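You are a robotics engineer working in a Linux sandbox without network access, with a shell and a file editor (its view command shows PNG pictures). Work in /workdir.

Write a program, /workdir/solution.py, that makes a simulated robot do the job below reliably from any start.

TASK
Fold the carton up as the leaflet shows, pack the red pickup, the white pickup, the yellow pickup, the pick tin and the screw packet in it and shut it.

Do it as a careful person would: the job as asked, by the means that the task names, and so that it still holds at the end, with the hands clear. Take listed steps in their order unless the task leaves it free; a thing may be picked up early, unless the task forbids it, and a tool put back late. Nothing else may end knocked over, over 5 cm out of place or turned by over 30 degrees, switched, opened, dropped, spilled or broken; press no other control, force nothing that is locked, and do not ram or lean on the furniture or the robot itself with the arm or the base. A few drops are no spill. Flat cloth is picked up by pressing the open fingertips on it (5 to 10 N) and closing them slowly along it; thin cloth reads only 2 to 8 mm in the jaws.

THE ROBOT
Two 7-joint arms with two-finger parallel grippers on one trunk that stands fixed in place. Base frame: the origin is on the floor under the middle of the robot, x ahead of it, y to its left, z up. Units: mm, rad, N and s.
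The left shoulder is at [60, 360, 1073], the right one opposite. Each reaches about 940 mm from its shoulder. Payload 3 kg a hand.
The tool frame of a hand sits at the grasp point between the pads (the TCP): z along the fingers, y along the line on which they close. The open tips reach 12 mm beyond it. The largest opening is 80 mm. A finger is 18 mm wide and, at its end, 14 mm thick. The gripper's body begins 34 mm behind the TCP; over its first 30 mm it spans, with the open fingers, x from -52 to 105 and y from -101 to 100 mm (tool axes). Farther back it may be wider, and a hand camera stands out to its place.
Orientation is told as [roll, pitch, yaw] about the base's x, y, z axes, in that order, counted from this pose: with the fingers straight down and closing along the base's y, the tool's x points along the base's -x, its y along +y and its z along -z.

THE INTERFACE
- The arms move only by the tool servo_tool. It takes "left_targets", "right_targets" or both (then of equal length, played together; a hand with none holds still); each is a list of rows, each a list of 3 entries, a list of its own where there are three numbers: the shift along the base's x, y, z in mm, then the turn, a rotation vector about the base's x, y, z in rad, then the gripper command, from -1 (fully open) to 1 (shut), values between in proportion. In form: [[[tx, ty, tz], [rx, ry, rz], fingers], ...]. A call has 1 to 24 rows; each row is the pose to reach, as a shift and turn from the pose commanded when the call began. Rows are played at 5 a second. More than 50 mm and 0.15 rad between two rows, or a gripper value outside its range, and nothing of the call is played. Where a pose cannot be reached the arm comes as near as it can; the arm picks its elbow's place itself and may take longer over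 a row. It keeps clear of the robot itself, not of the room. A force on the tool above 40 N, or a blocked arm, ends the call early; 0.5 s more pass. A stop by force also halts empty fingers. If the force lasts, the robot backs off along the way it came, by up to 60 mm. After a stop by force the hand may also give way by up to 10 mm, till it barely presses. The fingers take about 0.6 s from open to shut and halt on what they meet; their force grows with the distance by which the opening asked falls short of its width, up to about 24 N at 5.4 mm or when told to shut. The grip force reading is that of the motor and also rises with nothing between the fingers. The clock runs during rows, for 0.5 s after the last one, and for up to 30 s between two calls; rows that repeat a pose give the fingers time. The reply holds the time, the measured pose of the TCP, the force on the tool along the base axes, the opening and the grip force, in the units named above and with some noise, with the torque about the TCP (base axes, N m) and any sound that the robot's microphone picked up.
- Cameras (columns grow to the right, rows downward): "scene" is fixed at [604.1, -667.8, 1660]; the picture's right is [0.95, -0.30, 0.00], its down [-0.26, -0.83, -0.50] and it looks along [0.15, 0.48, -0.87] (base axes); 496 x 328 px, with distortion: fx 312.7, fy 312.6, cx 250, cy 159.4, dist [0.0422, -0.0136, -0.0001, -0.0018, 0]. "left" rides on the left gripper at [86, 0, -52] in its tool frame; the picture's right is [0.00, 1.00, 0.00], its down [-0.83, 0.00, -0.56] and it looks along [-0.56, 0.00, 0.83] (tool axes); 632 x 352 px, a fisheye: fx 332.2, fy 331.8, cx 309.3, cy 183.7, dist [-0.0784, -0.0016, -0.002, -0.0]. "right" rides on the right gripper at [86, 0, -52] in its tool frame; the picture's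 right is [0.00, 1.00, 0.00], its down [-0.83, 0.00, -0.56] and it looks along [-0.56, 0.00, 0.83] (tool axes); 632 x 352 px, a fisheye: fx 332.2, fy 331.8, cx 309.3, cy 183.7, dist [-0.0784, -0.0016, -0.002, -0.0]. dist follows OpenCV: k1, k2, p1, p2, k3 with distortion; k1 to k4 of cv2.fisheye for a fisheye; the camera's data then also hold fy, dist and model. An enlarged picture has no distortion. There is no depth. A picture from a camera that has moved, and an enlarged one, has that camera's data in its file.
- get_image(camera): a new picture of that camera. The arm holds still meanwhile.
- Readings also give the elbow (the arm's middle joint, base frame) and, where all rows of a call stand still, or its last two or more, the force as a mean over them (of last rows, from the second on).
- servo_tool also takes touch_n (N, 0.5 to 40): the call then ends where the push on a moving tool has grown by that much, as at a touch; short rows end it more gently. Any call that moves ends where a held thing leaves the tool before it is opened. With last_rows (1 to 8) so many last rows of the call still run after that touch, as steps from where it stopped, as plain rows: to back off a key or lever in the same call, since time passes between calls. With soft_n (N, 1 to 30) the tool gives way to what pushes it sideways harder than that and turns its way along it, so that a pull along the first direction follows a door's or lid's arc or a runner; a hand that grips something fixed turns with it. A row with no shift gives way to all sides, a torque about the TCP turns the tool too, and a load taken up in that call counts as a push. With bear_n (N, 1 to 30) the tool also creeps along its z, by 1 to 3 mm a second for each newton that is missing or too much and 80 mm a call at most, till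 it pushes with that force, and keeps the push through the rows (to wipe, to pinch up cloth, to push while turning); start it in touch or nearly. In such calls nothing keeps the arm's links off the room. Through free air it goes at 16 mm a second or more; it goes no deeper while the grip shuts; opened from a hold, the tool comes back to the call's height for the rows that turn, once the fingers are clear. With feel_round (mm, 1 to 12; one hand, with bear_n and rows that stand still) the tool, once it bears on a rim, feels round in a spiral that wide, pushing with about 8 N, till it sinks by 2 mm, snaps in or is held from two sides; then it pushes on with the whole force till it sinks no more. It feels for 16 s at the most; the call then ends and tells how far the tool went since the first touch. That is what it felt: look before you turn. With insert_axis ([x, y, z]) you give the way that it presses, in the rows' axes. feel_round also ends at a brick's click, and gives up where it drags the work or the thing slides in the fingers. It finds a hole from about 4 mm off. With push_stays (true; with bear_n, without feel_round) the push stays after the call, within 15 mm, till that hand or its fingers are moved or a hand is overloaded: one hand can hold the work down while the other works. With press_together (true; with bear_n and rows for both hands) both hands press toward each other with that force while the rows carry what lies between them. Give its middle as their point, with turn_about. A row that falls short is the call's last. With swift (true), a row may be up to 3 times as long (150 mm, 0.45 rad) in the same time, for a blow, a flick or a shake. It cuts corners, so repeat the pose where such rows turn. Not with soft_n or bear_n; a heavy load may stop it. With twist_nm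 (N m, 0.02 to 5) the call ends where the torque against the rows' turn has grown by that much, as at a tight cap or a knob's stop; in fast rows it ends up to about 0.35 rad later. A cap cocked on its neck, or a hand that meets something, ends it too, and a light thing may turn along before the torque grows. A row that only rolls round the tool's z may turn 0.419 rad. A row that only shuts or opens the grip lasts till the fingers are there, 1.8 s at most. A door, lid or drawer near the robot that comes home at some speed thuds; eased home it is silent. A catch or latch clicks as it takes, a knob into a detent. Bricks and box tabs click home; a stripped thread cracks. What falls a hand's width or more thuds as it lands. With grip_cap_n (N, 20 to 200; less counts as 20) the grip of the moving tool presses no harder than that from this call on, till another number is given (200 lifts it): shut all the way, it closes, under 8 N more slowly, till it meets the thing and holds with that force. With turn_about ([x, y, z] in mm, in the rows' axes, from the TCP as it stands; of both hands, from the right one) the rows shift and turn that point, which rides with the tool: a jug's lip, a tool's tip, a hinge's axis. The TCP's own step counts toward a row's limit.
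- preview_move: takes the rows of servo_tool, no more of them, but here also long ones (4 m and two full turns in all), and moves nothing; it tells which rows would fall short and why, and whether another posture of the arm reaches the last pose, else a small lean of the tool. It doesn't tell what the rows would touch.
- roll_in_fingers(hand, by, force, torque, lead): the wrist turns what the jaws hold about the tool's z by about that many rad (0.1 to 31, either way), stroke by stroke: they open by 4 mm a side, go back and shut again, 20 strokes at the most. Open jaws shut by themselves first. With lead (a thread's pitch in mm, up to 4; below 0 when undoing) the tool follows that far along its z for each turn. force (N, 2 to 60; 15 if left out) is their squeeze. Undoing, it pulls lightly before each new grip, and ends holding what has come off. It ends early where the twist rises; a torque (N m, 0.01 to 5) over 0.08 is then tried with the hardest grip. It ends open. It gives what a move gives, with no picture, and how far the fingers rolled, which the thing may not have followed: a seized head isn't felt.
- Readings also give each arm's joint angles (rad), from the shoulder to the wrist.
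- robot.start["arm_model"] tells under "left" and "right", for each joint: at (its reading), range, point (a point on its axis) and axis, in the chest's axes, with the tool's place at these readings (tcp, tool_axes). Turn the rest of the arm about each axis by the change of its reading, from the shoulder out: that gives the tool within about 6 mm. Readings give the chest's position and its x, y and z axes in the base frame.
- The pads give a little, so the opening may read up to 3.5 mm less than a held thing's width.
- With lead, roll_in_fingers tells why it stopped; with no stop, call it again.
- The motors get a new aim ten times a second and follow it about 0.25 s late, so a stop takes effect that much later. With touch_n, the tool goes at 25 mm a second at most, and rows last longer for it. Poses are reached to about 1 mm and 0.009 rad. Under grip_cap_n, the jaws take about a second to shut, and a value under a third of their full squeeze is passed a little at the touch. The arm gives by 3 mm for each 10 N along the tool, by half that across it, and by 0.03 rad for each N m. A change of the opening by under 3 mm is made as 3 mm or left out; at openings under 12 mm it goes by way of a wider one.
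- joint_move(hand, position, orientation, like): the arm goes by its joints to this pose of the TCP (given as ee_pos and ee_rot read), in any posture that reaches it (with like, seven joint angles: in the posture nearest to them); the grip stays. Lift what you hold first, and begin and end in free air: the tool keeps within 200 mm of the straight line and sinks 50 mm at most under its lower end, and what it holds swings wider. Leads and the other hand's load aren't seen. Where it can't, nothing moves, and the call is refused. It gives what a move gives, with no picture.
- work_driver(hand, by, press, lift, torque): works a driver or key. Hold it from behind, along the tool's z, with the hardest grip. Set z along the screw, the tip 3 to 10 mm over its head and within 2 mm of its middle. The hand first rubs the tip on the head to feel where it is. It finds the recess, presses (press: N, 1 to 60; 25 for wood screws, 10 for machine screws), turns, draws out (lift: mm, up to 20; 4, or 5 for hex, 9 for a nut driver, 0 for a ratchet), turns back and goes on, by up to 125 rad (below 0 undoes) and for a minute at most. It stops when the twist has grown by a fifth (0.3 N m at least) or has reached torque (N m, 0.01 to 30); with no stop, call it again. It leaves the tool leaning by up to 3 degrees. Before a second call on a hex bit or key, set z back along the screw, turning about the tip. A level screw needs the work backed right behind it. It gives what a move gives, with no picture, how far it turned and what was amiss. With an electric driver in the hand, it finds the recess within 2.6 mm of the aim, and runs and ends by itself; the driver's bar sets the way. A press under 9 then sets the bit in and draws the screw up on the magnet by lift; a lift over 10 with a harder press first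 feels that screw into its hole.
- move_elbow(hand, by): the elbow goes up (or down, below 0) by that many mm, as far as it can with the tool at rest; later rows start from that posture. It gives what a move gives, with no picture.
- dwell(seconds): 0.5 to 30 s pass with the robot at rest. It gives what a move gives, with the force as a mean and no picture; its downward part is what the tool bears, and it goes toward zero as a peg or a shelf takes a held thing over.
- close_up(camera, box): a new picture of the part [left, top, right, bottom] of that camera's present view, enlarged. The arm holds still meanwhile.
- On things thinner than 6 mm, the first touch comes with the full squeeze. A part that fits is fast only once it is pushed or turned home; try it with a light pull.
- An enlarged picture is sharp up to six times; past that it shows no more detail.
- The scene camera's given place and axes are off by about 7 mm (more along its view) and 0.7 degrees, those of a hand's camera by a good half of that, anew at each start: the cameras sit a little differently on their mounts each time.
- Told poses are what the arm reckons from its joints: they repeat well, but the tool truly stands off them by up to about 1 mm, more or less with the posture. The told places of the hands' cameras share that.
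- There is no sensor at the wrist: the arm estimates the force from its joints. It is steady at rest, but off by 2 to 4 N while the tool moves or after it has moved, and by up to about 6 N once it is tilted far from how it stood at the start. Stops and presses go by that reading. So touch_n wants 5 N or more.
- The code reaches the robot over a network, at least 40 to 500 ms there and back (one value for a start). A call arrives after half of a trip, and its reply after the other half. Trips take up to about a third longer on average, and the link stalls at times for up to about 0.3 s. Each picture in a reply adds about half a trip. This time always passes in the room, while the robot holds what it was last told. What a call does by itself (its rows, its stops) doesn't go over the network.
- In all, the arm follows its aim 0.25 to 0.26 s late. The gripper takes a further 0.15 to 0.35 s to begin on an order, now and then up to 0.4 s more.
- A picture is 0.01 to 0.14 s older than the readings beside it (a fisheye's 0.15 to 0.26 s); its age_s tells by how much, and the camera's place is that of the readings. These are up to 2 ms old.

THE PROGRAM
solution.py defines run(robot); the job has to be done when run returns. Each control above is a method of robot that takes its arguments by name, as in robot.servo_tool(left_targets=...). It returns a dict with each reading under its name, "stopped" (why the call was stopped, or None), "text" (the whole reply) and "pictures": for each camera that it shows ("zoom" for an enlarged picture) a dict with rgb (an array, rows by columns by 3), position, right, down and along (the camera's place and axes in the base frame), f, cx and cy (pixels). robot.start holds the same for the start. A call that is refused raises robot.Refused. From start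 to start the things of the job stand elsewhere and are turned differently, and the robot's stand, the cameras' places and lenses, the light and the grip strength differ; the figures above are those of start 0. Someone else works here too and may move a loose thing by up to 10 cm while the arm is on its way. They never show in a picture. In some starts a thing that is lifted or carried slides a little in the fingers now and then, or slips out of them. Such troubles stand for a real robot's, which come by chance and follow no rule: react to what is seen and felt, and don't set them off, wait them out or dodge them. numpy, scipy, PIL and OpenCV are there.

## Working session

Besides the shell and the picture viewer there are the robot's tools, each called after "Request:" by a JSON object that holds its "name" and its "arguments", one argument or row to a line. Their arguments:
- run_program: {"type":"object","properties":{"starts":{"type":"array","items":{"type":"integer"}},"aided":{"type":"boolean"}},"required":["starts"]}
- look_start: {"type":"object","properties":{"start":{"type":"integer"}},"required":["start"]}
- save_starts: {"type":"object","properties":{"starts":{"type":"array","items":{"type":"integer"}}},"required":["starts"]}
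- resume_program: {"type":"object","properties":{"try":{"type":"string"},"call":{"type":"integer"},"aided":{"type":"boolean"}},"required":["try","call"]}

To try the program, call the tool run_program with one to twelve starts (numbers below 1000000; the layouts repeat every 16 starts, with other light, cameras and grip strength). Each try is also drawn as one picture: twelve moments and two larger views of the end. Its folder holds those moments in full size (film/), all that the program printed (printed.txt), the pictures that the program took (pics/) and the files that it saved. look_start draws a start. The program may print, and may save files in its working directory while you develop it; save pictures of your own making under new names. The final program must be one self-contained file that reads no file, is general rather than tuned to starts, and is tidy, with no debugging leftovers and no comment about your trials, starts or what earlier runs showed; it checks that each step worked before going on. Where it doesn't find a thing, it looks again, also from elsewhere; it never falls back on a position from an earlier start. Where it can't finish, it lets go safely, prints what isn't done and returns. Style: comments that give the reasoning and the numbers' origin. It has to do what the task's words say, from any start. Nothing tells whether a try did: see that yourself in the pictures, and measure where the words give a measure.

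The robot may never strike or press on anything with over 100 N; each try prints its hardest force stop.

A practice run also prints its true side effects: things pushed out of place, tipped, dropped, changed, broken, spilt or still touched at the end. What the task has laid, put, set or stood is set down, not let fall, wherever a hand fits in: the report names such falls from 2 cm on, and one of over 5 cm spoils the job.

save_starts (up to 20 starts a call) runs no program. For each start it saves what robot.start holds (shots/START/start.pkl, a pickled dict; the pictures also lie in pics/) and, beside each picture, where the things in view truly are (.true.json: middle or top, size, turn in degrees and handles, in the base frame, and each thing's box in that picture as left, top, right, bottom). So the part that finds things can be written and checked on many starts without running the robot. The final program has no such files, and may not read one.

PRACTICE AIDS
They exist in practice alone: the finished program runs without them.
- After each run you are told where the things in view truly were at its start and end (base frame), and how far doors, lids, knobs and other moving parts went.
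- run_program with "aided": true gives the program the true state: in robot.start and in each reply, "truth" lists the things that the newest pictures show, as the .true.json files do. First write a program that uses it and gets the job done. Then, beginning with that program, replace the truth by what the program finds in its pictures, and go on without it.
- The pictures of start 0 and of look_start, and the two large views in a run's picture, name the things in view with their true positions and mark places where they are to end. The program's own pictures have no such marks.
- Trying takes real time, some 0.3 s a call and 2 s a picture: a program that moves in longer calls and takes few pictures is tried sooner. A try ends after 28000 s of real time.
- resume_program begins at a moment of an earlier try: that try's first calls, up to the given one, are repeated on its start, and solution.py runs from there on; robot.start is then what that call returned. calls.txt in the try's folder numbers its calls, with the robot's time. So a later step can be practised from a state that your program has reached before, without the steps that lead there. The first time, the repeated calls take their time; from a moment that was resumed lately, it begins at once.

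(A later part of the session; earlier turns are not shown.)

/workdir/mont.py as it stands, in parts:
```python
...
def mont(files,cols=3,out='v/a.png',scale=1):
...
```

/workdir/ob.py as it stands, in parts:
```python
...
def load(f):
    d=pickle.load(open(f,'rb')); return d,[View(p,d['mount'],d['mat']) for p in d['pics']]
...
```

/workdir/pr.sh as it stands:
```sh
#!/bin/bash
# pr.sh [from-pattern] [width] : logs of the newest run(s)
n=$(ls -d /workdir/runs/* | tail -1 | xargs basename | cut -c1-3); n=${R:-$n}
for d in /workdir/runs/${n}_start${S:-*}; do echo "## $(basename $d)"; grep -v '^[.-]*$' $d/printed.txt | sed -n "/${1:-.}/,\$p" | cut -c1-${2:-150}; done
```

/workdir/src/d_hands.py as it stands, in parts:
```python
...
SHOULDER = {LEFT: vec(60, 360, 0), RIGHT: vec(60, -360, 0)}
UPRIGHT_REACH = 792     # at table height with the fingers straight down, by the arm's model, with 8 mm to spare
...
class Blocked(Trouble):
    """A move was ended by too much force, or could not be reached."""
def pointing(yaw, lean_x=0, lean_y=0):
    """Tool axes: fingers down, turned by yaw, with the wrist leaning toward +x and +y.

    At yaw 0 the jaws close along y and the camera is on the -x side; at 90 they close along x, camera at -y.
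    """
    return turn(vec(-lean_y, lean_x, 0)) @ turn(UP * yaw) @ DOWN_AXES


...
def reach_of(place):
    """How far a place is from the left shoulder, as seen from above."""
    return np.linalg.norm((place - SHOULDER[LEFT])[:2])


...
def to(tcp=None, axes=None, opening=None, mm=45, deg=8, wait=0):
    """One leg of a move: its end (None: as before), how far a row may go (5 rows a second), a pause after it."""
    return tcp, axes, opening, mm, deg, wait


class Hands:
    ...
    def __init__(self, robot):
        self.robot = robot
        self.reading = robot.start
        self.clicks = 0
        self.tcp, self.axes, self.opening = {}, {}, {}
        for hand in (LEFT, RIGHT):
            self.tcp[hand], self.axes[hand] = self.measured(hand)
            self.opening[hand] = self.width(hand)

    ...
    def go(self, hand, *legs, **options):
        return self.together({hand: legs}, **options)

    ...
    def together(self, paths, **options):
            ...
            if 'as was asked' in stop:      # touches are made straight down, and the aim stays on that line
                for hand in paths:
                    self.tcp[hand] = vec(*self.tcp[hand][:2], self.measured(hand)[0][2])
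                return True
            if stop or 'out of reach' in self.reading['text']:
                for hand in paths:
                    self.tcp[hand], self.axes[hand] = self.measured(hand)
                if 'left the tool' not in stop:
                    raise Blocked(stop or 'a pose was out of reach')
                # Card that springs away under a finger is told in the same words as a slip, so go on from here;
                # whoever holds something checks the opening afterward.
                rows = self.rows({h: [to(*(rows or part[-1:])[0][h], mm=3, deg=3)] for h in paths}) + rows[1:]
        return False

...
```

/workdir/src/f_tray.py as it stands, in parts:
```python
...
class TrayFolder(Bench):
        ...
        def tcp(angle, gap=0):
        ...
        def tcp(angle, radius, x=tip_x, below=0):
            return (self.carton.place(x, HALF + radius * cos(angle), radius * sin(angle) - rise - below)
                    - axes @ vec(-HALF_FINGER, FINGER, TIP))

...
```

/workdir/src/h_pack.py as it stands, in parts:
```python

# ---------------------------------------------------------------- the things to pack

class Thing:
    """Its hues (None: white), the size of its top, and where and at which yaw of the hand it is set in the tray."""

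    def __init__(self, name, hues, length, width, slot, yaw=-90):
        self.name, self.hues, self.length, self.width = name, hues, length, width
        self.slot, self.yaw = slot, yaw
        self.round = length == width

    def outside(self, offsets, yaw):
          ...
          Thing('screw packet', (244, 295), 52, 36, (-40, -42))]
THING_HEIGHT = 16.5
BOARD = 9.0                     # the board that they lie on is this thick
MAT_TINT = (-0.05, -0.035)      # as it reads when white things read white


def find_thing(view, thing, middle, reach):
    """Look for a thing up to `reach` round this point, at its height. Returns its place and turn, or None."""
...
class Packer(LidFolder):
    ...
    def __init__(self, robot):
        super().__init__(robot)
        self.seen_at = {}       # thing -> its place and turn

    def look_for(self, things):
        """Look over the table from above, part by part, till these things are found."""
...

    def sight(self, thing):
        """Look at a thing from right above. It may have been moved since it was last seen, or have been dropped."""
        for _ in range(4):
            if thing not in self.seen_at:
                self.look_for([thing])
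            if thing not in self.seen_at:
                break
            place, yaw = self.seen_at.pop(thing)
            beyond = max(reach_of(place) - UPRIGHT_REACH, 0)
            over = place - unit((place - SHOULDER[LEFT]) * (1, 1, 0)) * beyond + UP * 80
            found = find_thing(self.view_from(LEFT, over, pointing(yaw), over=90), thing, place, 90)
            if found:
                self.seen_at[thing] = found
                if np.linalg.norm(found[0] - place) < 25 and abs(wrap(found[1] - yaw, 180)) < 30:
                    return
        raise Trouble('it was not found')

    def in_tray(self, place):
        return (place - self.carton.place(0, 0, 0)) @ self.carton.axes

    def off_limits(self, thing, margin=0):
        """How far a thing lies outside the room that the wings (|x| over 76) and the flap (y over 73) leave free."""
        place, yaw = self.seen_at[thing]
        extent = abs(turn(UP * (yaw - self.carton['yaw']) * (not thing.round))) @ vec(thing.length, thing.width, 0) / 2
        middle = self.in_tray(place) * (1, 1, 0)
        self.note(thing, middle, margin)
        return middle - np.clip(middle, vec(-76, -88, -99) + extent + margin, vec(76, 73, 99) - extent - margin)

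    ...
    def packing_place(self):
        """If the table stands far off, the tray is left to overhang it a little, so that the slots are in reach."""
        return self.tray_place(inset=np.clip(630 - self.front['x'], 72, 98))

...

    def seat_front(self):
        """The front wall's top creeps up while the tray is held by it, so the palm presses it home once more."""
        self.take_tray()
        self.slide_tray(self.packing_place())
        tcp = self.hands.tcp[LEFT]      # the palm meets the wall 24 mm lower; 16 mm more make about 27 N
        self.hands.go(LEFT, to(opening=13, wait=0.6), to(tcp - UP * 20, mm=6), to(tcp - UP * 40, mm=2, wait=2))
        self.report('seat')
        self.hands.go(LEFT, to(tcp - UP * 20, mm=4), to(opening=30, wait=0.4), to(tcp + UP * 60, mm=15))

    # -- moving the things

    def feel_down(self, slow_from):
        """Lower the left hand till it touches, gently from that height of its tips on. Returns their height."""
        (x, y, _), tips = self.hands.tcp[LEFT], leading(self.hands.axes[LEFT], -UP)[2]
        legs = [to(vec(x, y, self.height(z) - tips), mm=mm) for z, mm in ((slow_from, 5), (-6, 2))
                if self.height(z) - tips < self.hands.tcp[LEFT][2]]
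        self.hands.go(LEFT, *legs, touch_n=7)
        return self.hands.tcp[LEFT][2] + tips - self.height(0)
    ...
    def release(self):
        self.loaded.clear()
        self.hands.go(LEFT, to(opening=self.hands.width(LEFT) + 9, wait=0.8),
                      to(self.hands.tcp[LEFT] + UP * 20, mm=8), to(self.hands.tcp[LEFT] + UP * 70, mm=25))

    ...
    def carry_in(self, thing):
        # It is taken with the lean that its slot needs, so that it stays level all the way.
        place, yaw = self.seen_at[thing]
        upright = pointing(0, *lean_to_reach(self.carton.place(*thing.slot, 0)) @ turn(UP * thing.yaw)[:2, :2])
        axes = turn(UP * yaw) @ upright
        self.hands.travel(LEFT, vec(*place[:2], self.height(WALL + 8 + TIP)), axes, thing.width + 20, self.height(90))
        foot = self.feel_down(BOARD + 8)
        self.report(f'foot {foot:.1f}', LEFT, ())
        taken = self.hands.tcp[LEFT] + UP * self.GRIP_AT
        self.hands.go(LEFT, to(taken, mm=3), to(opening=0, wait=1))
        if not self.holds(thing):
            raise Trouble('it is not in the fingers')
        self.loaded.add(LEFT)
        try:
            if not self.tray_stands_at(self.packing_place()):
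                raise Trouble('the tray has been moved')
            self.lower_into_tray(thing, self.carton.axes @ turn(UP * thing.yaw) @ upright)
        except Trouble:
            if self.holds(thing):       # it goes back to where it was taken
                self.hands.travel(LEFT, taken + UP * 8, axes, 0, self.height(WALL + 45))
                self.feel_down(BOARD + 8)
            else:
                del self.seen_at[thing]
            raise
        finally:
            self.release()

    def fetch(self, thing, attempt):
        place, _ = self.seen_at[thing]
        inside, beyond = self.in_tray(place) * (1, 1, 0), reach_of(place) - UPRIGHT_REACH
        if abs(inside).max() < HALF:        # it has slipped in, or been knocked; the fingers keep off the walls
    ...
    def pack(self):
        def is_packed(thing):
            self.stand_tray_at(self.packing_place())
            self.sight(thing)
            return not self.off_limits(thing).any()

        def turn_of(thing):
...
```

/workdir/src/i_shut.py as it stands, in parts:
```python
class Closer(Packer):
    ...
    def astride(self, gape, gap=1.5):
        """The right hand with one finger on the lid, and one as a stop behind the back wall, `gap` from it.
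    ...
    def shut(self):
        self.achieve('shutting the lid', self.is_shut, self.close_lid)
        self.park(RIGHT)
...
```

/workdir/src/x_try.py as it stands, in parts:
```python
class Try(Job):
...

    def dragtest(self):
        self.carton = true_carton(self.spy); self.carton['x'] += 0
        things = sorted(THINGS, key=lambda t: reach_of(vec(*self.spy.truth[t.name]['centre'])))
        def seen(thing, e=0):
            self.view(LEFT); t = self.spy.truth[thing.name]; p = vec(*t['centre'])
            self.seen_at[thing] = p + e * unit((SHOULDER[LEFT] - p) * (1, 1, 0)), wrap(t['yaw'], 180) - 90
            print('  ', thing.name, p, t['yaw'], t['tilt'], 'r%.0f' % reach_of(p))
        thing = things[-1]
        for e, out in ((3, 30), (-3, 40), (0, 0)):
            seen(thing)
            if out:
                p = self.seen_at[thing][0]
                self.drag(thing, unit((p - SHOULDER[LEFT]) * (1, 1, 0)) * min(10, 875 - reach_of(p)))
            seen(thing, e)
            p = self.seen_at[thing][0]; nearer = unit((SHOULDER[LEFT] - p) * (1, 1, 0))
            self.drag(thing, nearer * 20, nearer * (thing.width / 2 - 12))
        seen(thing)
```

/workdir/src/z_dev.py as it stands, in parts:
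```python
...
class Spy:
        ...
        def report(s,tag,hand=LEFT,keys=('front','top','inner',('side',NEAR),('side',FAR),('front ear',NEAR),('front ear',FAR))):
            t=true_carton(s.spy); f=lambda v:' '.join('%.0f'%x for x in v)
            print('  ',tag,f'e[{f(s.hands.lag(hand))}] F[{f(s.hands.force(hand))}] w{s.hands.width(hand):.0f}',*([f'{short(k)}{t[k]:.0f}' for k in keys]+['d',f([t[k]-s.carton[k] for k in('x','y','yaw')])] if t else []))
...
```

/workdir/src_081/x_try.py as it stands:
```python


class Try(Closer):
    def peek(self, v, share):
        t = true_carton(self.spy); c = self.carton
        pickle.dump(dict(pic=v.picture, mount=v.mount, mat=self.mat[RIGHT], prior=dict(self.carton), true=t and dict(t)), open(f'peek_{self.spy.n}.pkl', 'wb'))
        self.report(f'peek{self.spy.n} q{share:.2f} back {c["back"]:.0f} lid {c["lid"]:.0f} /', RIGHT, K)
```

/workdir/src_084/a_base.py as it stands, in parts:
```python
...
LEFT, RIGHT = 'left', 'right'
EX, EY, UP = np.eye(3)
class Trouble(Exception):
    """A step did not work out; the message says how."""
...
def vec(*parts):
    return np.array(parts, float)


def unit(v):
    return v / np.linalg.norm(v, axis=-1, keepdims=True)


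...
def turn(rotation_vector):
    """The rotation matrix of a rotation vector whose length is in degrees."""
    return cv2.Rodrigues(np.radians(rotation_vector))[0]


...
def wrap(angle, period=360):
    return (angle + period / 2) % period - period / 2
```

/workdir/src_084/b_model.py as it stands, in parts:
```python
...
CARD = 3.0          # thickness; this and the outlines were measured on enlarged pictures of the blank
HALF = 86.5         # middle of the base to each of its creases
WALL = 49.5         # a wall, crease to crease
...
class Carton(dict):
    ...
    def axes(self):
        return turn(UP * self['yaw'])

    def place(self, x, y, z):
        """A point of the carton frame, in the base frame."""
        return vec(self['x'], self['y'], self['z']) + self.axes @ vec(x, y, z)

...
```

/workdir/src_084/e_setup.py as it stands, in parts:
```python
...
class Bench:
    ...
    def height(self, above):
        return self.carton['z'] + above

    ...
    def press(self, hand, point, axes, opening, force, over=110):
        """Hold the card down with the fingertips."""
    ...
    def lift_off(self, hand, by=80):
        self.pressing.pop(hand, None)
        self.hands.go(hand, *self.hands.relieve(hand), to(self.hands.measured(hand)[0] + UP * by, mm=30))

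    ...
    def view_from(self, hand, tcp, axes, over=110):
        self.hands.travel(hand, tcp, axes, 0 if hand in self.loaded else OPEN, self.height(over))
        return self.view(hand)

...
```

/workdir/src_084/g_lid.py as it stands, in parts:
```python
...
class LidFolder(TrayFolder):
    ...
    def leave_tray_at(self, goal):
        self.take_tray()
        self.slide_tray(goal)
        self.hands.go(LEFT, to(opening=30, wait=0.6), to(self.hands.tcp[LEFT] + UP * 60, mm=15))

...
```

Request:
{"name": "run_program", "arguments": {
  "starts": [0,10],
  "aided": true
}}

```text
start 0: the program ran to its end; ended at 60 s after 35 calls; force stops 0; side effects: none; picture: runs/086_start0/film.png
truly, at the start (base frame, mm): carton middle [710.0, -218.0, 741.0], turned -169.0 degrees; red pickup middle [886.0, 119.0, 758.0], turned -84.0 degrees; carton inside top [711.0, -220.0, 743.0], turned -169.0 degrees; white pickup middle [829.0, 109.0, 758.0], turned -93.0 degrees; yellow pickup middle [771.0, 100.0, 758.0], turned -86.0 degrees; pick tin middle [696.0, 144.0, 757.0], turned -78.0 degrees; screw packet middle [698.0, 64.0, 757.0], turned -94.0 degrees; carton right side middle [601.0, -239.0, 741.0], turned to 0.0 degrees (shut 90.0, open 0.0); carton right front ear middle [580.0, -128.0, 741.0], turned to -0.0 degrees (shut 90.0, open 0.0); carton right back ear middle [622.0, -348.0, 741.0], turned to 0.0 degrees (shut 90.0, open 0.0); grey t-shirt middle [715.0, 356.0, 781.0], its own corners (two of the hem, then the upper outer ends) [[579.0, 400.0, 742.0], [715.0, 374.0, 741.0], [629.0, 279.0, 743.0], [645.0, 434.0, 741.0]], the middle of its top edge [854.0, 347.0, 749.0], 13% lying open; carton front wall middle [690.0, -109.0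, 741.0], turned to -0.0 degrees (shut 90.0, open 0.0); carton wall top middle [685.0, -82.0, 741.0], turned to -0.0 degrees (shut 90.0, open 0.0); carton back wall middle [731.0, -328.0, 741.0], turned to -0.0 degrees (shut 90.0, open 0.0); carton right lid wing middle [652.0, -454.0, 741.0], turned to 0.0 degrees (shut 90.0, open 0.0); carton inner wall middle [680.0, -55.0, 741.0], turned to -0.0 degrees (shut 90.0, open 0.0)
truly, at the end (base frame, mm): carton middle [710.0, -218.0, 741.0], turned -169.0 degrees; red pickup middle [850.0, 127.0, 758.0], turned -85.0 degrees; carton inside top [711.0, -220.0, 743.0], turned -169.0 degrees; white pickup middle [827.0, 109.0, 758.0], turned -92.0 degrees; yellow pickup middle [771.0, 100.0, 758.0], turned -86.0 degrees; pick tin middle [696.0, 144.0, 757.0], turned -78.0 degrees; screw packet middle [698.0, 64.0, 757.0], turned -94.0 degrees; packing board middle [782.0, 106.0, 744.0], turned -88.0 degrees; carton left front ear middle [799.0, -87.0, 741.0], turned to -0.0 degrees (shut 90.0, open 0.0); blue cloth middle [966.0, 343.0, 759.0], its own corners [[916.0, 330.0, 741.0], [978.0, 255.0, 741.0], [985.0, 276.0, 803.0], [1006.0, 480.0, 741.0]], 24% lying open; carton inner wall middle [680.0, -55.0, 741.0], turned to -0.0 degrees (shut 90.0, open 0.0); grey t-shirt middle [715.0, 356.0, 781.0], its own corners (two of the hem, then the upper outer ends) [[579.0, 400.0, 742.0], [715.0, 374.0, 741.0], [629.0, 279.0, 743.0], [645.0, 434.0, 741.0]], the middle of its top edge [854.0, 347.0, 749.0], 13% lying open; carton wall top middle [685.0, -82.0, 741.0], turned to -0.0 degrees (shut 90.0, open 0.0); carton right side middle [601.0, -239.0, 741.0], turned to 0.0 degrees (shut 90.0, open 0.0); carton front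 wall middle [690.0, -109.0, 741.0], turned to -0.0 degrees (shut 90.0, open 0.0); carton right front ear middle [580.0, -128.0, 741.0], turned to -0.0 degrees (shut 90.0, open 0.0)
truly, parts that move: carton right side turns from 90 (shut) to 0 (open) degrees: 0 at the start, 0 to 0 on the way, 0 at the end; carton right front ear turns from 90 (shut) to 0 (open) degrees: -0 at the start, -0 to -0 on the way, -0 at the end; carton right back ear turns from 90 (shut) to 0 (open) degrees: 0 at the start, 0 to 0 on the way, 0 at the end; carton front wall turns from 90 (shut) to 0 (open) degrees: -0 at the start, -0 to -0 on the way, -0 at the end; carton wall top turns from 90 (shut) to 0 (open) degrees: -0 at the start, -0 to -0 on the way, -0 at the end; carton back wall turns from 90 (shut) to 0 (open) degrees: -0 at the start, -0 to -0 on the way, -0 at the end; carton right lid wing turns from 90 (shut) to 0 (open) degrees: 0 at the start, 0 to 0 on the way, 0 at the end; carton inner wall turns from 90 (shut) to 0 (open) degrees: -0 at the start, -0 to -0 on the way, -0 at the end
0.] e[1 -1 3] F[-0 -2 4] w0 d 0 0 0
   red pickup [850. 127. 758.] -85.0 0 r824
== end call 35 t59
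------------------------------------------------------------------------------------------------------------------------------------------------------------------------------------------------------------------------------------------------------------------------------------------------------------------------------------------------------------------------------------------------------------------------------------------------------------------------------------------------------------------------------------------------------------------------------------------------------------------------------------------------------------------------------------------------------------------------------------------------------------------------------------------------------------------------------------------------------------------------------------------------------------------------------------------------------------------------------------------------------------------------------------------------------------------------------------------------------------------------------------------------------------------------------------------------------------------------------------------------------------------------------------------------------------------------------------------------------------------------------------------------------------------------------------------------------------------------------------------------------------------------------------------------------------------------------------------------------------------------------------------------------------------------------------------------------------------------------------------------------------------------------------------------------------------------------------------------------------------------------------------------------------------------------------------------------------------------------------------------------------------------------------------------------------------------------------------------------------------------------------------------------------------------------------------------------------------------------------------------------------------------------------------------------------------------------------------------------------------------------------------------------------------------------------------------------------------------------------------------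

start 10: the program ran to its end; ended at 57 s after 35 calls; force stops 0; side effects: none; picture: runs/086_start10/film.png
truly, at the start (base frame, mm): carton middle [724.0, -227.0, 741.0], turned 170.0 degrees; red pickup middle [694.0, 89.0, 758.0], turned 105.0 degrees; carton inside top [724.0, -229.0, 743.0], turned 170.0 degrees; white pickup middle [749.0, 108.0, 758.0], turned 96.0 degrees; yellow pickup middle [805.0, 126.0, 758.0], turned 103.0 degrees; pick tin middle [886.0, 95.0, 757.0], turned 111.0 degrees; screw packet middle [871.0, 173.0, 757.0], turned 95.0 degrees; grey t-shirt middle [715.0, 356.0, 781.0], its own corners (two of the hem, then the upper outer ends) [[579.0, 400.0, 742.0], [715.0, 374.0, 741.0], [629.0, 279.0, 743.0], [645.0, 434.0, 741.0]], the middle of its top edge [854.0, 347.0, 749.0], 13% lying open; carton right side middle [615.0, -207.0, 741.0], turned to 0.0 degrees (shut 90.0, open 0.0); carton right front ear middle [635.0, -97.0, 741.0], turned to -0.0 degrees (shut 90.0, open 0.0); carton right back ear middle [595.0, -316.0, 741.0], turned to 0.0 degrees (shut 90.0, open 0.0); carton front wall middle [744.0, -118.0, 741.0], turned to -0.0 degrees (shut 90.0, open 0.0); carton wall top middle [749.0, -91.0, 741.0], turned to -0.0 degrees (shut 90.0, open 0.0); packing board middle [795.0, 118.0, 744.0], turned 101.0 degrees; carton back wall middle [704.0, -337.0, 741.0], turned to -0.0 degrees (shut 90.0, open 0.0); carton inner wall middle [754.0, -64.0, 741.0], turned to 0.0 degrees (shut 90.0, open 0.0)
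truly, at the end (base frame, mm): carton middle [724.0, -227.0, 741.0], turned 170.0 degrees; red pickup middle [694.0, 89.0, 758.0], turned 105.0 degrees; carton inside top [724.0, -229.0, 743.0], turned 170.0 degrees; white pickup middle [749.0, 108.0, 758.0], turned 96.0 degrees; yellow pickup middle [805.0, 126.0, 758.0], turned 103.0 degrees; pick tin middle [847.0, 107.0, 757.0], turned 111.0 degrees; screw packet middle [871.0, 173.0, 757.0], turned 95.0 degrees; packing board middle [795.0, 118.0, 744.0], turned 101.0 degrees; carton inner wall middle [754.0, -64.0, 741.0], turned to 0.0 degrees (shut 90.0, open 0.0); carton wall top middle [749.0, -91.0, 741.0], turned to -0.0 degrees (shut 90.0, open 0.0); carton left front ear middle [853.0, -137.0, 741.0], turned to -0.0 degrees (shut 90.0, open 0.0); carton front wall middle [744.0, -118.0, 741.0], turned to -0.0 degrees (shut 90.0, open 0.0); blue cloth middle [966.0, 343.0, 759.0], its own corners [[916.0, 330.0, 741.0], [978.0, 255.0, 741.0], [985.0, 276.0, 803.0], [1006.0, 480.0, 741.0]], 24% lying open; grey t-shirt middle [715.0, 356.0, 781.0], its own corners (two of the hem, then the upper outer ends) [[579.0, 400.0, 742.0], [715.0, 374.0, 741.0], [629.0, 279.0, 743.0], [645.0, 434.0, 741.0]], the middle of its top edge [854.0, 347.0, 749.0], 13% lying open; carton right front ear middle [635.0, -97.0, 741.0], turned to -0.0 degrees (shut 90.0, open 0.0); carton right side middle [615.0, -207.0, 741.0], turned to 0.0 degrees (shut 90.0, open 0.0)
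truly, parts that move: carton right side turns from 90 (shut) to 0 (open) degrees: 0 at the start, 0 to 0 on the way, 0 at the end; carton right front ear turns from 90 (shut) to 0 (open) degrees: -0 at the start, -0 to -0 on the way, -0 at the end; carton right back ear turns from 90 (shut) to 0 (open) degrees: 0 at the start, 0 to 0 on the way, 0 at the end; carton front wall turns from 90 (shut) to 0 (open) degrees: -0 at the start, -0 to -0 on the way, -0 at the end; carton wall top turns from 90 (shut) to 0 (open) degrees: -0 at the start, -0 to -0 on the way, -0 at the end; carton back wall turns from 90 (shut) to 0 (open) degrees: -0 at the start, -0 to -0 on the way, -0 at the end; carton inner wall turns from 90 (shut) to 0 (open) degrees: 0 at the start, 0 to 0 on the way, 0 at the end; carton left front ear turns from 90 (shut) to 0 (open) degrees: -0 at the start, -0 to -0 on the way, -0 at the end
.  -0.] e[0 0 3] F[2 -1 4] w0 d 0 0 0
   pick tin [847. 107. 757.] 111.0 0 r827
== end call 35 t57
--------------------------------------------------------------------------------------------------------------------------------------------------------------------------------------------------------------------------------------------------------------------------------------------------------------------------------------------------------------------------------------------------------------------------------------------------------------------------------------------------------------------------------------------------------------------------------------------------------------------------------------------------------------------------------------------------------------------------------------------------------------------------------------------------------------------------------------------------------------------------------------------------------------------------------------------------------------------------------------------------------------------------------------------------------------------------------------------------------------------------------------------------------------------------------------------------------------------------------------------------------------------------------------------------------------------------------------------------------------------------------------------------------------------------------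----------------------------------------------------------------------------------------------------------------------------------------------------------------------------------------------------------------------------------------------------------------------------------------------------------------------------------------------------------------------------------------------------------------------------------------------------------------------------------------------------------------------------------------------------------------------------------------------------------------------------------------------------------------------------------------------------------------------------------------------------------------------------------------------------------------------------------------------------------------------------------------------------------------------------------------------------------------------------------------------------------------------------------------------------------------
```

```bash
cd /workdir && ./pr.sh . 120
```

```text
## 086_start0
== dragtest call 0 t0
   red pickup [886. 119. 758.] -84.0 0 r860
   dragged 25.7 [10. -3.  0.] e[-0 0 3] F[-4 2 5] w0 d 0 0 0
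   red pickup [896. 115. 758.] -85.0 0 r871
   dragged 25.7 [-19.   6.  -0.] e[1 0 3] F[-0 -2 5] w0 d 0 0 0
   red pickup [877. 120. 758.] -85.0 0 r852
   dragged 25.6 [10. -3.  0.] e[0 1 3] F[-3 0 5] w0 d 0 0 0
   red pickup [887. 117. 758.] -85.0 0 r862
   dragged 25.6 [-19.   6.  -0.] e[0 0 3] F[-1 -2 4] w0 d 0 0 0
   red pickup [868. 122. 758.] -85.0 0 r842
   red pickup [868. 122. 758.] -85.0 0 r842
   dragged 25.6 [-19.   6.  -0.] e[1 -1 3] F[-0 -2 4] w0 d 0 0 0
   red pickup [850. 127. 758.] -85.0 0 r824
== end call 35 t59
## 086_start10
== dragtest call 0 t0
   pick tin [886.  95. 757.] 111.0 0 r867
   dragged 24.0 [ 7. -2.  0.] e[0 0 3] F[-3 0 6] w0 d 0 0 0
   pick tin [894.  92. 757.] 111.0 0 r876
   dragged 24.1 [-19.   6.  -0.] e[1 -0 3] F[0 -1 4] w0 d 0 0 0
   pick tin [875.  98. 757.] 111.0 0 r856
   dragged 24.1 [10. -3.  0.] e[-0 1 3] F[-1 1 6] w0 d 0 0 0
   pick tin [884.  95. 757.] 111.0 0 r866
   dragged 23.9 [-19.   6.  -0.] e[0 -0 3] F[1 -1 5] w0 d 0 0 0
   pick tin [865. 101. 757.] 111.0 0 r846
   pick tin [865. 101. 757.] 111.0 0 r846
   dragged 24.1 [-19.   6.  -0.] e[0 0 3] F[2 -1 4] w0 d 0 0 0
   pick tin [847. 107. 757.] 111.0 0 r827
== end call 35 t57
```

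```bash
cd /workdir && python - <<'E'
p='src/x_try.py'; s=open(p).read()
s=s[:s.index("    def dragtest")]+'''    def pack2(self):
        self.dropped = set(); self.pack()

    def lower_into_tray(self, thing, axes):
        if not hasattr(self, 'dropped') or thing.name in self.dropped: return super().lower_into_tray(thing, axes)
        self.dropped.add(thing.name); H = self.hands; T = self.spy.truth
        up = H.tcp[LEFT] + UP * 26; high = self.height(93)
        H.go(LEFT, to(up, mm=8))
        def at(name, d, yaw=0):
            t = T[name]; a = wrap(t['yaw'], 180) % 180
            return [to(vec(*(vec(*t['centre']) + turn(UP * a) @ vec(*d, 0))[:2], up[2]), pointing(a - 180 + yaw))]
        def tray(x, y, yaw, z): return [to(vec(*up[:2], high)), to(vec(*self.carton.place(x, y, 0)[:2], high), self.axes(yaw)), to(self.carton.place(x, y, z))]
        legs = {'screw packet': lambda: at('yellow pickup', (10, 12)), 'yellow pickup': lambda: at('white pickup', (0, 24)),
                'pick tin': lambda: tray(56, 48, -50, 93), 'white pickup': lambda: tray(0, 108, 0, 75), 'red pickup': lambda: tray(-20, 62, -90, 93)}[thing.name]()
        H.go(LEFT, *legs, to(opening=70, wait=0.8)); print('  DROP', thing.name)
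        raise Trouble('test drop')

    def shut2(self):
        self.skip = 1; self.shut()

    def tuck_flap(self):
        if getattr(self, 'skip', 0): self.skip = 0; self.hands.go(RIGHT, *[to(*self.astride(g), mm=3, deg=2.3) for g in (40, 34, 28, 22, 16, 10)]); return
        super().tuck_flap()
'''
open(p,'w').write(s)
E
./mk Try "seat_front pack2 shut2 end"
```

```text
(no output)
```

Request:
{"name": "resume_program", "arguments": {
  "try": "084_start25",
  "call": 344,
  "aided": true
}}

```text
start 25: the program ran to its end; ended at 1374 s after 606 calls; force stops 0; side effects: none; picture: runs/087_start25/film.png
truly, at the start (base frame, mm): carton middle [722.0, -211.0, 741.0], turned -162.0 degrees; red pickup middle [820.0, 116.0, 758.0], turned -74.0 degrees; carton inside top [722.0, -212.0, 743.0], turned -162.0 degrees; white pickup middle [765.0, 96.0, 758.0], turned -83.0 degrees; yellow pickup middle [710.0, 77.0, 758.0], turned -76.0 degrees; pick tin middle [628.0, 107.0, 757.0], turned -68.0 degrees; screw packet middle [644.0, 28.0, 757.0], turned -84.0 degrees; carton right front ear middle [581.0, -139.0, 741.0], turned to -0.0 degrees (shut 90.0, open 0.0); carton right side middle [616.0, -246.0, 741.0], turned to 0.0 degrees (shut 90.0, open 0.0); carton front wall middle [687.0, -105.0, 741.0], turned to -0.0 degrees (shut 90.0, open 0.0); carton wall top middle [678.0, -79.0, 741.0], turned to -0.0 degrees (shut 90.0, open 0.0); carton right back ear middle [651.0, -351.0, 741.0], turned to 0.0 degrees (shut 90.0, open 0.0); carton inner wall middle [669.0, -53.0, 741.0], turned to -0.0 degrees (shut 90.0, open 0.0); grey t-shirt middle [715.0, 356.0, 781.0], its own corners (two of the hem, then the upper outer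 ends) [[579.0, 400.0, 742.0], [715.0, 374.0, 741.0], [629.0, 279.0, 743.0], [645.0, 434.0, 741.0]], the middle of its top edge [854.0, 347.0, 749.0], 13% lying open; packing board middle [720.0, 85.0, 744.0], turned -78.0 degrees; carton back wall middle [757.0, -317.0, 741.0], turned to -0.0 degrees (shut 90.0, open 0.0)
truly, at the end (base frame, mm): carton middle [629.0, -131.0, 741.0], turned 180.0 degrees; red pickup middle [817.0, 113.0, 758.0], turned -72.0 degrees; carton inside top [629.0, -133.0, 743.0], turned 180.0 degrees; white pickup middle [762.0, 91.0, 758.0], turned -81.0 degrees; yellow pickup middle [708.0, 69.0, 758.0], turned -74.0 degrees; pick tin middle [625.0, 95.0, 757.0], turned -66.0 degrees; screw packet middle [675.0, 71.0, 767.0], turned -74.0 degrees; carton lid flap middle [627.0, -391.0, 883.0], turned to 56.2 degrees (shut 90.0, open 0.0); carton wall top middle [629.0, -47.0, 791.0], turned to 81.0 degrees (shut 90.0, open 0.0); carton lid middle [628.0, -325.0, 816.0], turned to -0.5 degrees (shut 90.0, open 0.0); carton left lid wing middle [707.0, -317.0, 834.0], turned to 97.5 degrees (shut 90.0, open 0.0); carton right lid wing middle [548.0, -316.0, 834.0], turned to 97.8 degrees (shut 90.0, open 0.0); packing board middle [717.0, 77.0, 744.0], turned -76.0 degrees; carton front wall middle [629.0, -44.0, 766.0], turned to 89.5 degrees (shut 90.0, open 0.0); carton inner wall middle [629.0, -51.0, 767.0], turned to 98.0 degrees (shut 90.0, open 0.0); carton left side middle [715.0, -131.0, 766.0], turned to 90.8 degrees (shut 90.0, open 0.0)
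truly, parts that move: carton right front ear turns from 90 (shut) to 0 (open) degrees: -0 at the start, -9.8 to 121 on the way, 89.6 at the end; carton right side turns from 90 (shut) to 0 (open) degrees: 0 at the start, 0 to 142.2 on the way, 91 at the end; carton front wall turns from 90 (shut) to 0 (open) degrees: -0 at the start, -0.1 to 92.6 on the way, 89.5 at the end; carton wall top turns from 90 (shut) to 0 (open) degrees: -0 at the start, -0.5 to 87.3 on the way, 81 at the end; carton right back ear turns from 90 (shut) to 0 (open) degrees: 0 at the start, -10 to 164.1 on the way, 93.7 at the end; carton inner wall turns from 90 (shut) to 0 (open) degrees: -0 at the start, -0 to 110 on the way, 98 at the end; carton back wall turns from 90 (shut) to 0 (open) degrees: -0 at the start, -0.5 to 35.3 on the way, 35.3 at the end; carton left side turns from 90 (shut) to 0 (open) degrees: 0 at the start, -0.1 to 143.7 on the way, 90.8 at the end
.2 -0.8 -0.1 BA35/35
   RETRY it was not found
TROUBLE packing the screw packet (it was not found)
---------------------------------------------------------------------------------------------------------------------------------------------------------------------------------------------------------------------------------------------------------------------------------------------------------------------------------------------------------------------------------------------------------------------------------------------------------------------------------------------------------------------------------------------------------------------------------------------------------------------------------------------------------------------------------------------------------------------------------------------------------------------------------------------------------------------------------------------------------------------------------------------------------------------------------------------------------------------------------------------------------------------------------------------------------------------------------------------------------------------------------------------------------------------------------------------------------------------------------------------------------------------------------------------------------------------------------------------------------------------------------------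---------------------------------------------------------------------------------------------------------------------------------------------------------------------------------------------------------------------------------------------------------------------------------------------------------------------------------------------------------------------------------------------------------------------------------------------------------------------------------------------------------------------------------------------------------------------------------------------------------------------------------------------------------------------------------------------------------------------------------------------------------------------------------------------------------------------------------------------------------------------------------------------------------------------------------------------------------------------------------------------------------------------------------------------------------------------------------------------------------
```

```bash
cd /workdir; ./pr.sh . 130 | grep -v "wound\|see[0-9]* r"
```

```text
## 087_start25
restored 084_start25 pack
== seat_front call 344 t728
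   seat e[0 -1 17] F[-10 6 33] w14 FR90 TO81 IN98 Sn91 Sf91 FEn90 FEf90 d -0 -1 0
== pack2 call 348 t739
  thing360 screw packet 645 16 -81 r679 q0.86 in 15 147 err 0.1 -0.8 1 z757 tilt0
   foot 7.3 e[0 -0 0] F[2 0 0] w56 d -0 -1 0
  DROP screw packet
   RETRY test drop
   RETRY it was not found
   RETRY it was not found
   RETRY it was not found
   RETRY it was not found
   RETRY it was not found
   RETRY it was not found
   RETRY it was not found
   RETRY packing the screw packet (it was not found)
   RETRY it was not found
   RETRY it was not found
   RETRY it was not found
   RETRY it was not found
   RETRY it was not found
   RETRY it was not found
   RETRY it was not found
   RETRY it was not found
TROUBLE packing the screw packet (it was not found)
```

```bash
cd /workdir && ls runs/087_start25/pics | sed -n '1,200p' | tr '\n' ' ' | cut -c1-1500; cat mont.py; cat it.py | head -40
```

```text
1002_left.json 1002_left.png 1005_left.json 1005_left.png 1008_left.json 1008_left.png 1012_left.json 1012_left.png 394_right.json 394_right.png 402_right.json 402_right.png 405_left.json 405_left.png 408_right.json 408_right.png 411_left.json 411_left.png 417_right.json 417_right.png 425_right.json 425_right.png 428_left.json 428_left.png 431_left.json 431_left.png 434_left.json 434_left.png 437_left.json 437_left.png 440_left.json 440_left.png 443_left.json 443_left.png 446_left.json 446_left.png 449_left.json 449_left.png 452_left.json 452_left.png 455_left.json 455_left.png 458_left.json 458_left.png 461_left.json 461_left.png 466_right.json 466_right.png 469_left.json 469_left.png 472_left.json 472_left.png 475_left.json 475_left.png 478_left.json 478_left.png 481_left.json 481_left.png 484_left.json 484_left.png 487_left.json 487_left.png 490_left.json 490_left.png 493_left.json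 493_left.png 496_left.json 496_left.png 499_left.json 499_left.png 502_left.json 502_left.png 506_right.json 506_right.png 510_left.json 510_left.png 513_left.json 513_left.png 516_left.json 516_left.png 519_left.json 519_left.png 522_left.json 522_left.png 525_left.json 525_left.png 528_left.json 528_left.png 531_left.json 531_left.png 534_left.json 534_left.png 537_left.json 537_left.png 540_left.json 540_left.png 543_left.json 543_left.png 547_right.json 547_right.png 550_left.json 550_left.png 554_left.json 554_left.png 557_left.json 557_left.png 560_left.json 560_left.png 563_left.json 563_
import sys,glob,numpy as np,cv2
from PIL import Image
def mont(files,cols=3,out='v/a.png',scale=1):
    ims=[np.array(Image.open(f).convert('RGB')) for f in files]
    H=max(i.shape[0] for i in ims); W=max(i.shape[1] for i in ims)
    o=[]
    for f,i in zip(files,ims):
        z=np.zeros((H,W,3),np.uint8); z[:i.shape[0],:i.shape[1]]=i; cv2.putText(z,f.split('/')[-1][:-4],(4,14),0,.5,(255,0,0),1); o.append(z)
    cols=min(cols,len(o))
    while len(o)%cols: o.append(o[0]*0)
    m=np.vstack([np.hstack(o[i:i+cols]) for i in range(0,len(o),cols)])
    if scale!=1: m=cv2.resize(m,None,fx=scale,fy=scale,interpolation=cv2.INTER_AREA)
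    Image.fromarray(m).save(out)
if __name__=='__main__':
    run=sys.argv[1] if len(sys.argv)>1 and sys.argv[1]!='-' else sorted(glob.glob('runs/*'))[-1]
    if not run.startswith('runs'): run=glob.glob(f'runs/{int(run):03d}_*')[0]
    pat=sys.argv[2] if len(sys.argv)>2 else '*'
    fs=[f for f in sorted(glob.glob(f'{run}/pics/{pat}.png')) if '/000_' not in f]
    if len(sys.argv)>3: fs=eval('fs['+sys.argv[3]+']')
    print(run,len(fs)); mont(fs,cols=int(sys.argv[4]) if len(sys.argv)>4 else (2 if len(fs)<5 else 3),scale=float(sys.argv[5]) if len(sys.argv)>5 else (1 if len(fs)<5 else .8))
import glob,pickle,json,numpy as np,cv2,sys
src=''.join(open(f).read() for f in sorted(glob.glob('/workdir/src/[a-w]_*.py'))); exec(compile(src,'sol','exec'))
def data(shots=True):
    for f in sorted(glob.glob('/workdir/runs/*/it*.pkl')):
        d=pickle.load(open(f,'rb')); yield f[14:-4],View(d['pic'],d['mount'],d['mat']),d['truth']
    if shots:
      for f in sorted(glob.glob('/workdir/shots/*/start.pkl')):
        S=pickle.load(open(f,'rb')); p=S['pictures']['left']; T=json.load(open(glob.glob(f[:-9]+'pics/*scene*.true.json')[0])); T=T if isinstance(T,list) else T['things']
        v=View(p,dict.fromkeys(MOUNT,0.),vec(0,0)); t=v.tint[(v.valid>0)&(v.tint[...,0]<-.03)&(v.tint[...,0]>-.13)&(v.tint[...,1]<.0)]; m=np.median(t,0)
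        yield f[9:-10],View(p,dict.fromkeys(MOUNT,0.),m),{t['name']:t for t in T}
NAMES=['red pickup','white pickup','yellow pickup','pick tin','screw packet']
```

```bash
cd /workdir && python -c "
from mont import mont
mont([f'runs/087_start25/pics/{n}_left.png' for n in (428,431,434,411)],cols=2)"
```

```text
(no output)
```

View /workdir/v/a.png

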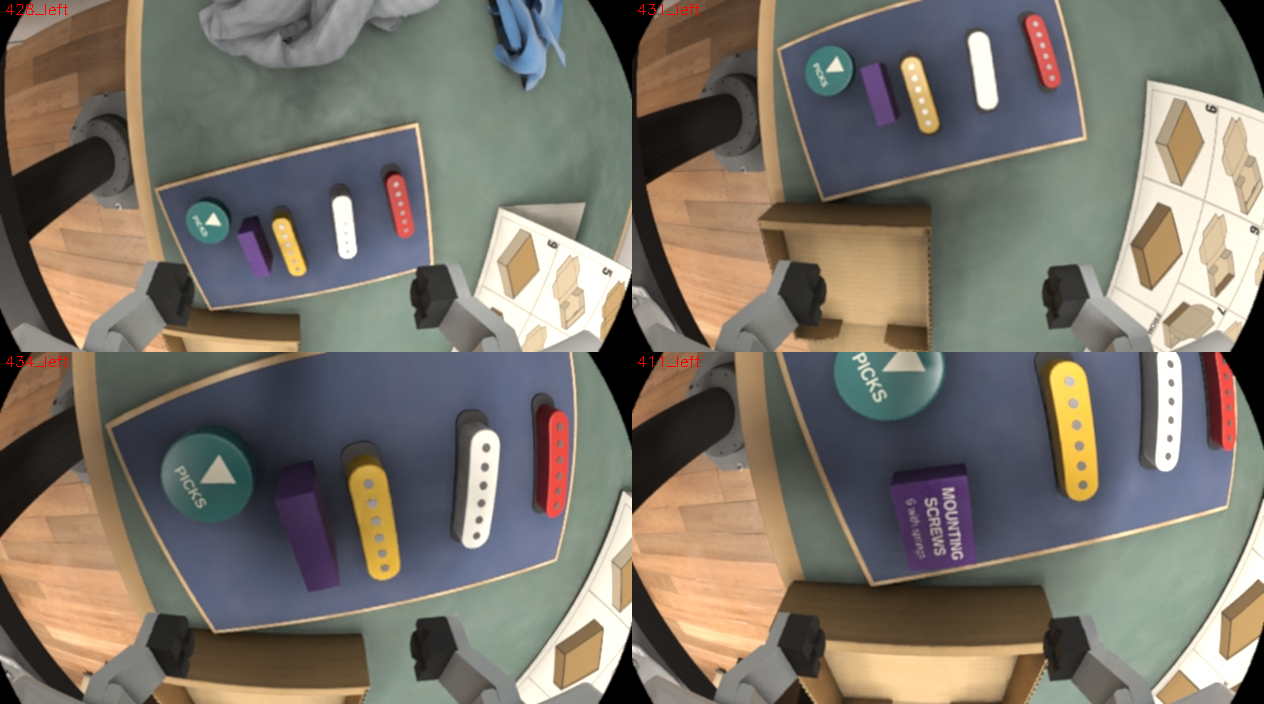

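```bash
cd /workdir && python - <<'E'
import pickle
for s in (25,22,31):
  D=pickle.load(open(f'runs/084_start{s}/ckpt.pkl','rb'))
  print(s,[(v[0]['stage'][-6:],v[5].get('packing board',{}).get('centre',[0,0])[:2]) for k,v in D.items()][:6], [v[0]['room'] for v in D.values()][-1])
p='src/h_pack.py'; s=open(p).read()
s=s.replace('''        self.slot, self.yaw = slot, yaw
        self.round = length == width
''','''        self.slot, self.yaw, self.height = slot, yaw, THING_HEIGHT

    @property
    def round(self):
        return self.length == self.width

    def tip_over(self):
        self.width, self.height = self.height, self.width
''')
s=s.replace('''THING_HEIGHT = 16.5
BOARD = 9.0                     # the board that they lie on is this thick
MAT_TINT = (-0.05, -0.035)      # as it reads when white things read white
''','')
s=s.replace('''the things to pack

class Thing:''','''the things to pack

THING_HEIGHT = 16.5
BOARD = 9.0                     # the board that they lie on is this thick
MAT_TINT = (-0.05, -0.035)      # as it reads when white things read white


class Thing:''')
a=s.index("    def sight(self, thing):"); b=s.index("    def in_tray(self, place):")
s=s[:a]+'''    def sight(self, thing):
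        """Look at a thing from right above. It may have been moved, or have slipped and now lie on its side."""
        for _ in range(4):
            if thing not in self.seen_at:
                self.look_for([thing])
            if thing not in self.seen_at:
                thing.tip_over()
                continue
            place, yaw = self.seen_at.pop(thing)
            beyond = max(reach_of(place) - UPRIGHT_REACH, 0)
            over = place - unit((place - SHOULDER[LEFT]) * (1, 1, 0)) * beyond + UP * 80
            found = find_thing(self.view_from(LEFT, over, pointing(yaw), over=90), thing, place, 90)
            if found:
                self.seen_at[thing] = found
                if np.linalg.norm(found[0] - place) < 25 and abs(wrap(found[1] - yaw, 180)) < 30:
                    return True
        return False

'''+s[b:]
s=s.replace('''        self.seen_at = {}       # thing -> its place and turn
''','''        self.seen_at = {}       # thing -> its place and turn
        self.let_in = set()     # the things that left the fingers over the tray
''')
s=s.replace('''            self.sight(thing)
            return not self.off_limits(thing).any()
''','''            if self.sight(thing):
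                return not self.off_limits(thing).any()
            if thing not in self.let_in:
                raise Trouble('it was not found')
            print(f'The {thing.name} went into the tray and is nowhere else, but cannot be made out in there.')
            return True
''')
s=s.replace('''        self.loaded.add(LEFT)
        try:
''','''        self.loaded.add(LEFT)
        self.hands.lost_at = None
        try:
''')
s=s.replace('''        finally:
            self.release()
''','''        finally:
            left_at = self.hands.tcp[LEFT] if self.hands.lost_at is None else self.hands.lost_at
            if abs(self.in_tray(left_at)[:2]).max() < HALF:
                self.let_in.add(thing)
            self.release()
''')
a=s.index("    def seat_front(self):"); b=s.index("    # -- moving the things")
s=s[:a]+'''    def seat_front(self):
        """The inner wall creeps up while the tray is held by it, so it is pressed home once more."""
        self.leave_tray_at(self.packing_place())
        self.press(LEFT, (0, 74, WALL + CARD), self.axes(-90, 0, -6), 0, 28)
        self.hands.go(LEFT, to(wait=2))
        self.report('seat')
        self.lift_off(LEFT)

'''+s[b:]
open(p,'w').write(s)
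p='src/d_hands.py'; s=open(p).read()
s=s.replace('''        self.clicks = 0
''','''        self.clicks = 0
        self.lost_at = None     # where a held thing last left the fingers
''')
s=s.replace('''                    raise Blocked(stop or 'a pose was out of reach')
''','''                    raise Blocked(stop or 'a pose was out of reach')
                self.lost_at = self.tcp[LEFT]
''')
open(p,'w').write(s)
p='src/x_try.py'; s=open(p).read()
s+='''
    def seat2(self):
        H = self.hands
        self.view_from(LEFT, self.carton.place(0, 150, 150), self.axes(-90, 0, 5)); self.report('after')
        for x, lean in ((45, -6), (-45, -15)):
            self.press(LEFT, (x, 76, WALL + CARD), self.axes(-90, 0, lean), 0, 32)
            H.go(LEFT, to(wait=3)); self.report('seat2'); self.lift_off(LEFT)
            self.view_from(LEFT, self.carton.place(0, 150, 150), self.axes(-90, 0, 5)); self.report('after')
'''
open(p,'w').write(s)
E
./mk Try "seat_front seat2 end"
```

```text
25 [('survey', [720.0, 85.0]), ('_blank', [720.0, 85.0]), ('e_left', [717.0, 75.0]), ('_sides', [717.0, 75.0]), ('d_ears', [717.0, 75.0]), ('_sides', [717.0, 75.0])] -21.782261236594735
22 [('survey', [0, 0]), ('_blank', [724.0, 174.0]), ('e_left', [724.0, 174.0]), ('_sides', [724.0, 174.0]), ('d_ears', [724.0, 174.0]), ('_sides', [724.0, 174.0])] 58.388154902824425
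31 [('survey', [724.0, 13.0]), ('_blank', [724.0, 13.0]), ('e_left', [724.0, 13.0]), ('_sides', [724.0, 13.0]), ('d_ears', [724.0, 13.0]), ('_sides', [724.0, 13.0])] -69.72644428283257
```

Request:
{"name": "resume_program", "arguments": {
  "try": "084_start25",
  "call": 344,
  "aided": true
}}

```text
start 25: the program ran to its end; ended at 772 s after 23 calls; force stops 0; side effects: none; picture: runs/088_start25/film.png
truly, at the start (base frame, mm): carton middle [722.0, -211.0, 741.0], turned -162.0 degrees; red pickup middle [820.0, 116.0, 758.0], turned -74.0 degrees; carton inside top [722.0, -212.0, 743.0], turned -162.0 degrees; white pickup middle [765.0, 96.0, 758.0], turned -83.0 degrees; yellow pickup middle [710.0, 77.0, 758.0], turned -76.0 degrees; pick tin middle [628.0, 107.0, 757.0], turned -68.0 degrees; screw packet middle [644.0, 28.0, 757.0], turned -84.0 degrees; carton right front ear middle [581.0, -139.0, 741.0], turned to -0.0 degrees (shut 90.0, open 0.0); carton right side middle [616.0, -246.0, 741.0], turned to 0.0 degrees (shut 90.0, open 0.0); carton front wall middle [687.0, -105.0, 741.0], turned to -0.0 degrees (shut 90.0, open 0.0); carton wall top middle [678.0, -79.0, 741.0], turned to -0.0 degrees (shut 90.0, open 0.0); carton right back ear middle [651.0, -351.0, 741.0], turned to 0.0 degrees (shut 90.0, open 0.0); carton inner wall middle [669.0, -53.0, 741.0], turned to -0.0 degrees (shut 90.0, open 0.0); grey t-shirt middle [715.0, 356.0, 781.0], its own corners (two of the hem, then the upper outer ends) [[579.0, 400.0, 742.0], [715.0, 374.0, 741.0], [629.0, 279.0, 743.0], [645.0, 434.0, 741.0]], the middle of its top edge [854.0, 347.0, 749.0], 13% lying open; packing board middle [720.0, 85.0, 744.0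], turned -78.0 degrees; carton back wall middle [757.0, -317.0, 741.0], turned to -0.0 degrees (shut 90.0, open 0.0)
truly, at the end (base frame, mm): carton middle [629.0, -131.0, 741.0], turned 180.0 degrees; red pickup middle [817.0, 113.0, 758.0], turned -72.0 degrees; carton inside top [629.0, -133.0, 743.0], turned 180.0 degrees; white pickup middle [762.0, 91.0, 758.0], turned -81.0 degrees; yellow pickup middle [708.0, 69.0, 758.0], turned -74.0 degrees; pick tin middle [625.0, 95.0, 757.0], turned -66.0 degrees; screw packet middle [645.0, 17.0, 757.0], turned -82.0 degrees; carton wall top middle [630.0, -48.0, 790.0], turned to 94.0 degrees (shut 90.0, open 0.0); carton front wall middle [630.0, -44.0, 766.0], turned to 89.4 degrees (shut 90.0, open 0.0); carton inner wall middle [630.0, -51.0, 766.0], turned to 85.2 degrees (shut 90.0, open 0.0); carton lid flap middle [628.0, -392.0, 882.0], turned to 56.2 degrees (shut 90.0, open 0.0); packing board middle [717.0, 77.0, 744.0], turned -76.0 degrees; carton left lid wing middle [708.0, -318.0, 833.0], turned to 97.5 degrees (shut 90.0, open 0.0); carton lid middle [628.0, -325.0, 816.0], turned to -0.7 degrees (shut 90.0, open 0.0); carton right lid wing middle [549.0, -317.0, 833.0], turned to 97.8 degrees (shut 90.0, open 0.0); carton left side middle [715.0, -132.0, 766.0], turned to 90.7 degrees (shut 90.0, open 0.0)
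truly, parts that move: carton right front ear turns from 90 (shut) to 0 (open) degrees: -0 at the start, -0 to 90 on the way, 89.6 at the end; carton right side turns from 90 (shut) to 0 (open) degrees: 0 at the start, 0 to 91 on the way, 91 at the end; carton front wall turns from 90 (shut) to 0 (open) degrees: -0 at the start, -0 to 90.5 on the way, 89.4 at the end; carton wall top turns from 90 (shut) to 0 (open) degrees: -0 at the start, -0 to 94 on the way, 94 at the end; carton right back ear turns from 90 (shut) to 0 (open) degrees: 0 at the start, 0 to 93.7 on the way, 93.6 at the end; carton inner wall turns from 90 (shut) to 0 (open) degrees: -0 at the start, -0 to 98.5 on the way, 85.2 at the end; carton back wall turns from 90 (shut) to 0 (open) degrees: -0 at the start, -0 to -0 on the way, -0 at the end; carton left side turns from 90 (shut) to 0 (open) degrees: 90.8 at the start, 90.7 to 90.8 on the way, 90.7 at the end
 after e[0 0 1] F[-0 -2 1] w80 FR89 TO94 IN85 Sn91 Sf91 FEn90 FEf90 d -0 -1 0
== end call 367 t772
-------------------------------------------------------------------------------------------------------------------------------------------------------------------------------------------------------------------------------------------------------------------------------------------------------------------------------------------------------------------------------------------------------------------------------------------------------------------------------------------------------------------------------------------------------------------------------------------------------------------------------------------------------------------------------------------------------------------------------------------------------------------------------------------------------------------------------------------------------------------------------------------------------------------------------------------------------------------------------------------------------------------------------------------------------------------------------------------------------------------------------------------------------------------------------------------------------------------------------------------------------------------------------------------------------------------------------------------------------------------------------------------------------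-----------------------------------------------------------------------------------------------------------------------------------------------------------------------------------------------------------------------------------------------------------------------------------------------------------------------------------------------------------------------------------------------------------------------------------------------------------------------------------------------------------------------------------------------------------------------------------------------------------------------------------------------------------------------------------------------------------------------------------------------------------------------------------------------------------------------------------------------------------------------------------------------------------------------------------------------------------------------------------------------------------------------------------------------------------------------------------------
```

```bash
cd /workdir; ./pr.sh . 130 | grep -v "wound\|see[0-9]* r"
```

```text
## 088_start25
restored 087_start25 seat_front
== seat_front call 344 t728
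   seat e[3 -3 13] F[1 1 23] w0 FR90 TO92 IN87 Sn91 Sf91 FEn90 FEf90 d -0 -1 0
== seat2 call 350 t743
   after e[-0 0 1] F[-0 -0 0] w80 FR89 TO92 IN87 Sn91 Sf91 FEn90 FEf90 d -0 -1 0
   seat2 e[3 -3 16] F[-0 0 25] w0 FR90 TO93 IN86 Sn91 Sf91 FEn90 FEf90 d -0 -1 0
   after e[0 -0 1] F[2 -1 0] w80 FR89 TO93 IN86 Sn91 Sf91 FEn90 FEf90 d -0 -1 0
   seat2 e[3 -3 15] F[-2 1 26] w0 FR90 TO94 IN85 Sn91 Sf91 FEn90 FEf90 d -0 -1 0
   after e[0 0 1] F[-0 -2 1] w80 FR89 TO94 IN85 Sn91 Sf91 FEn90 FEf90 d -0 -1 0
== end call 367 t772
```

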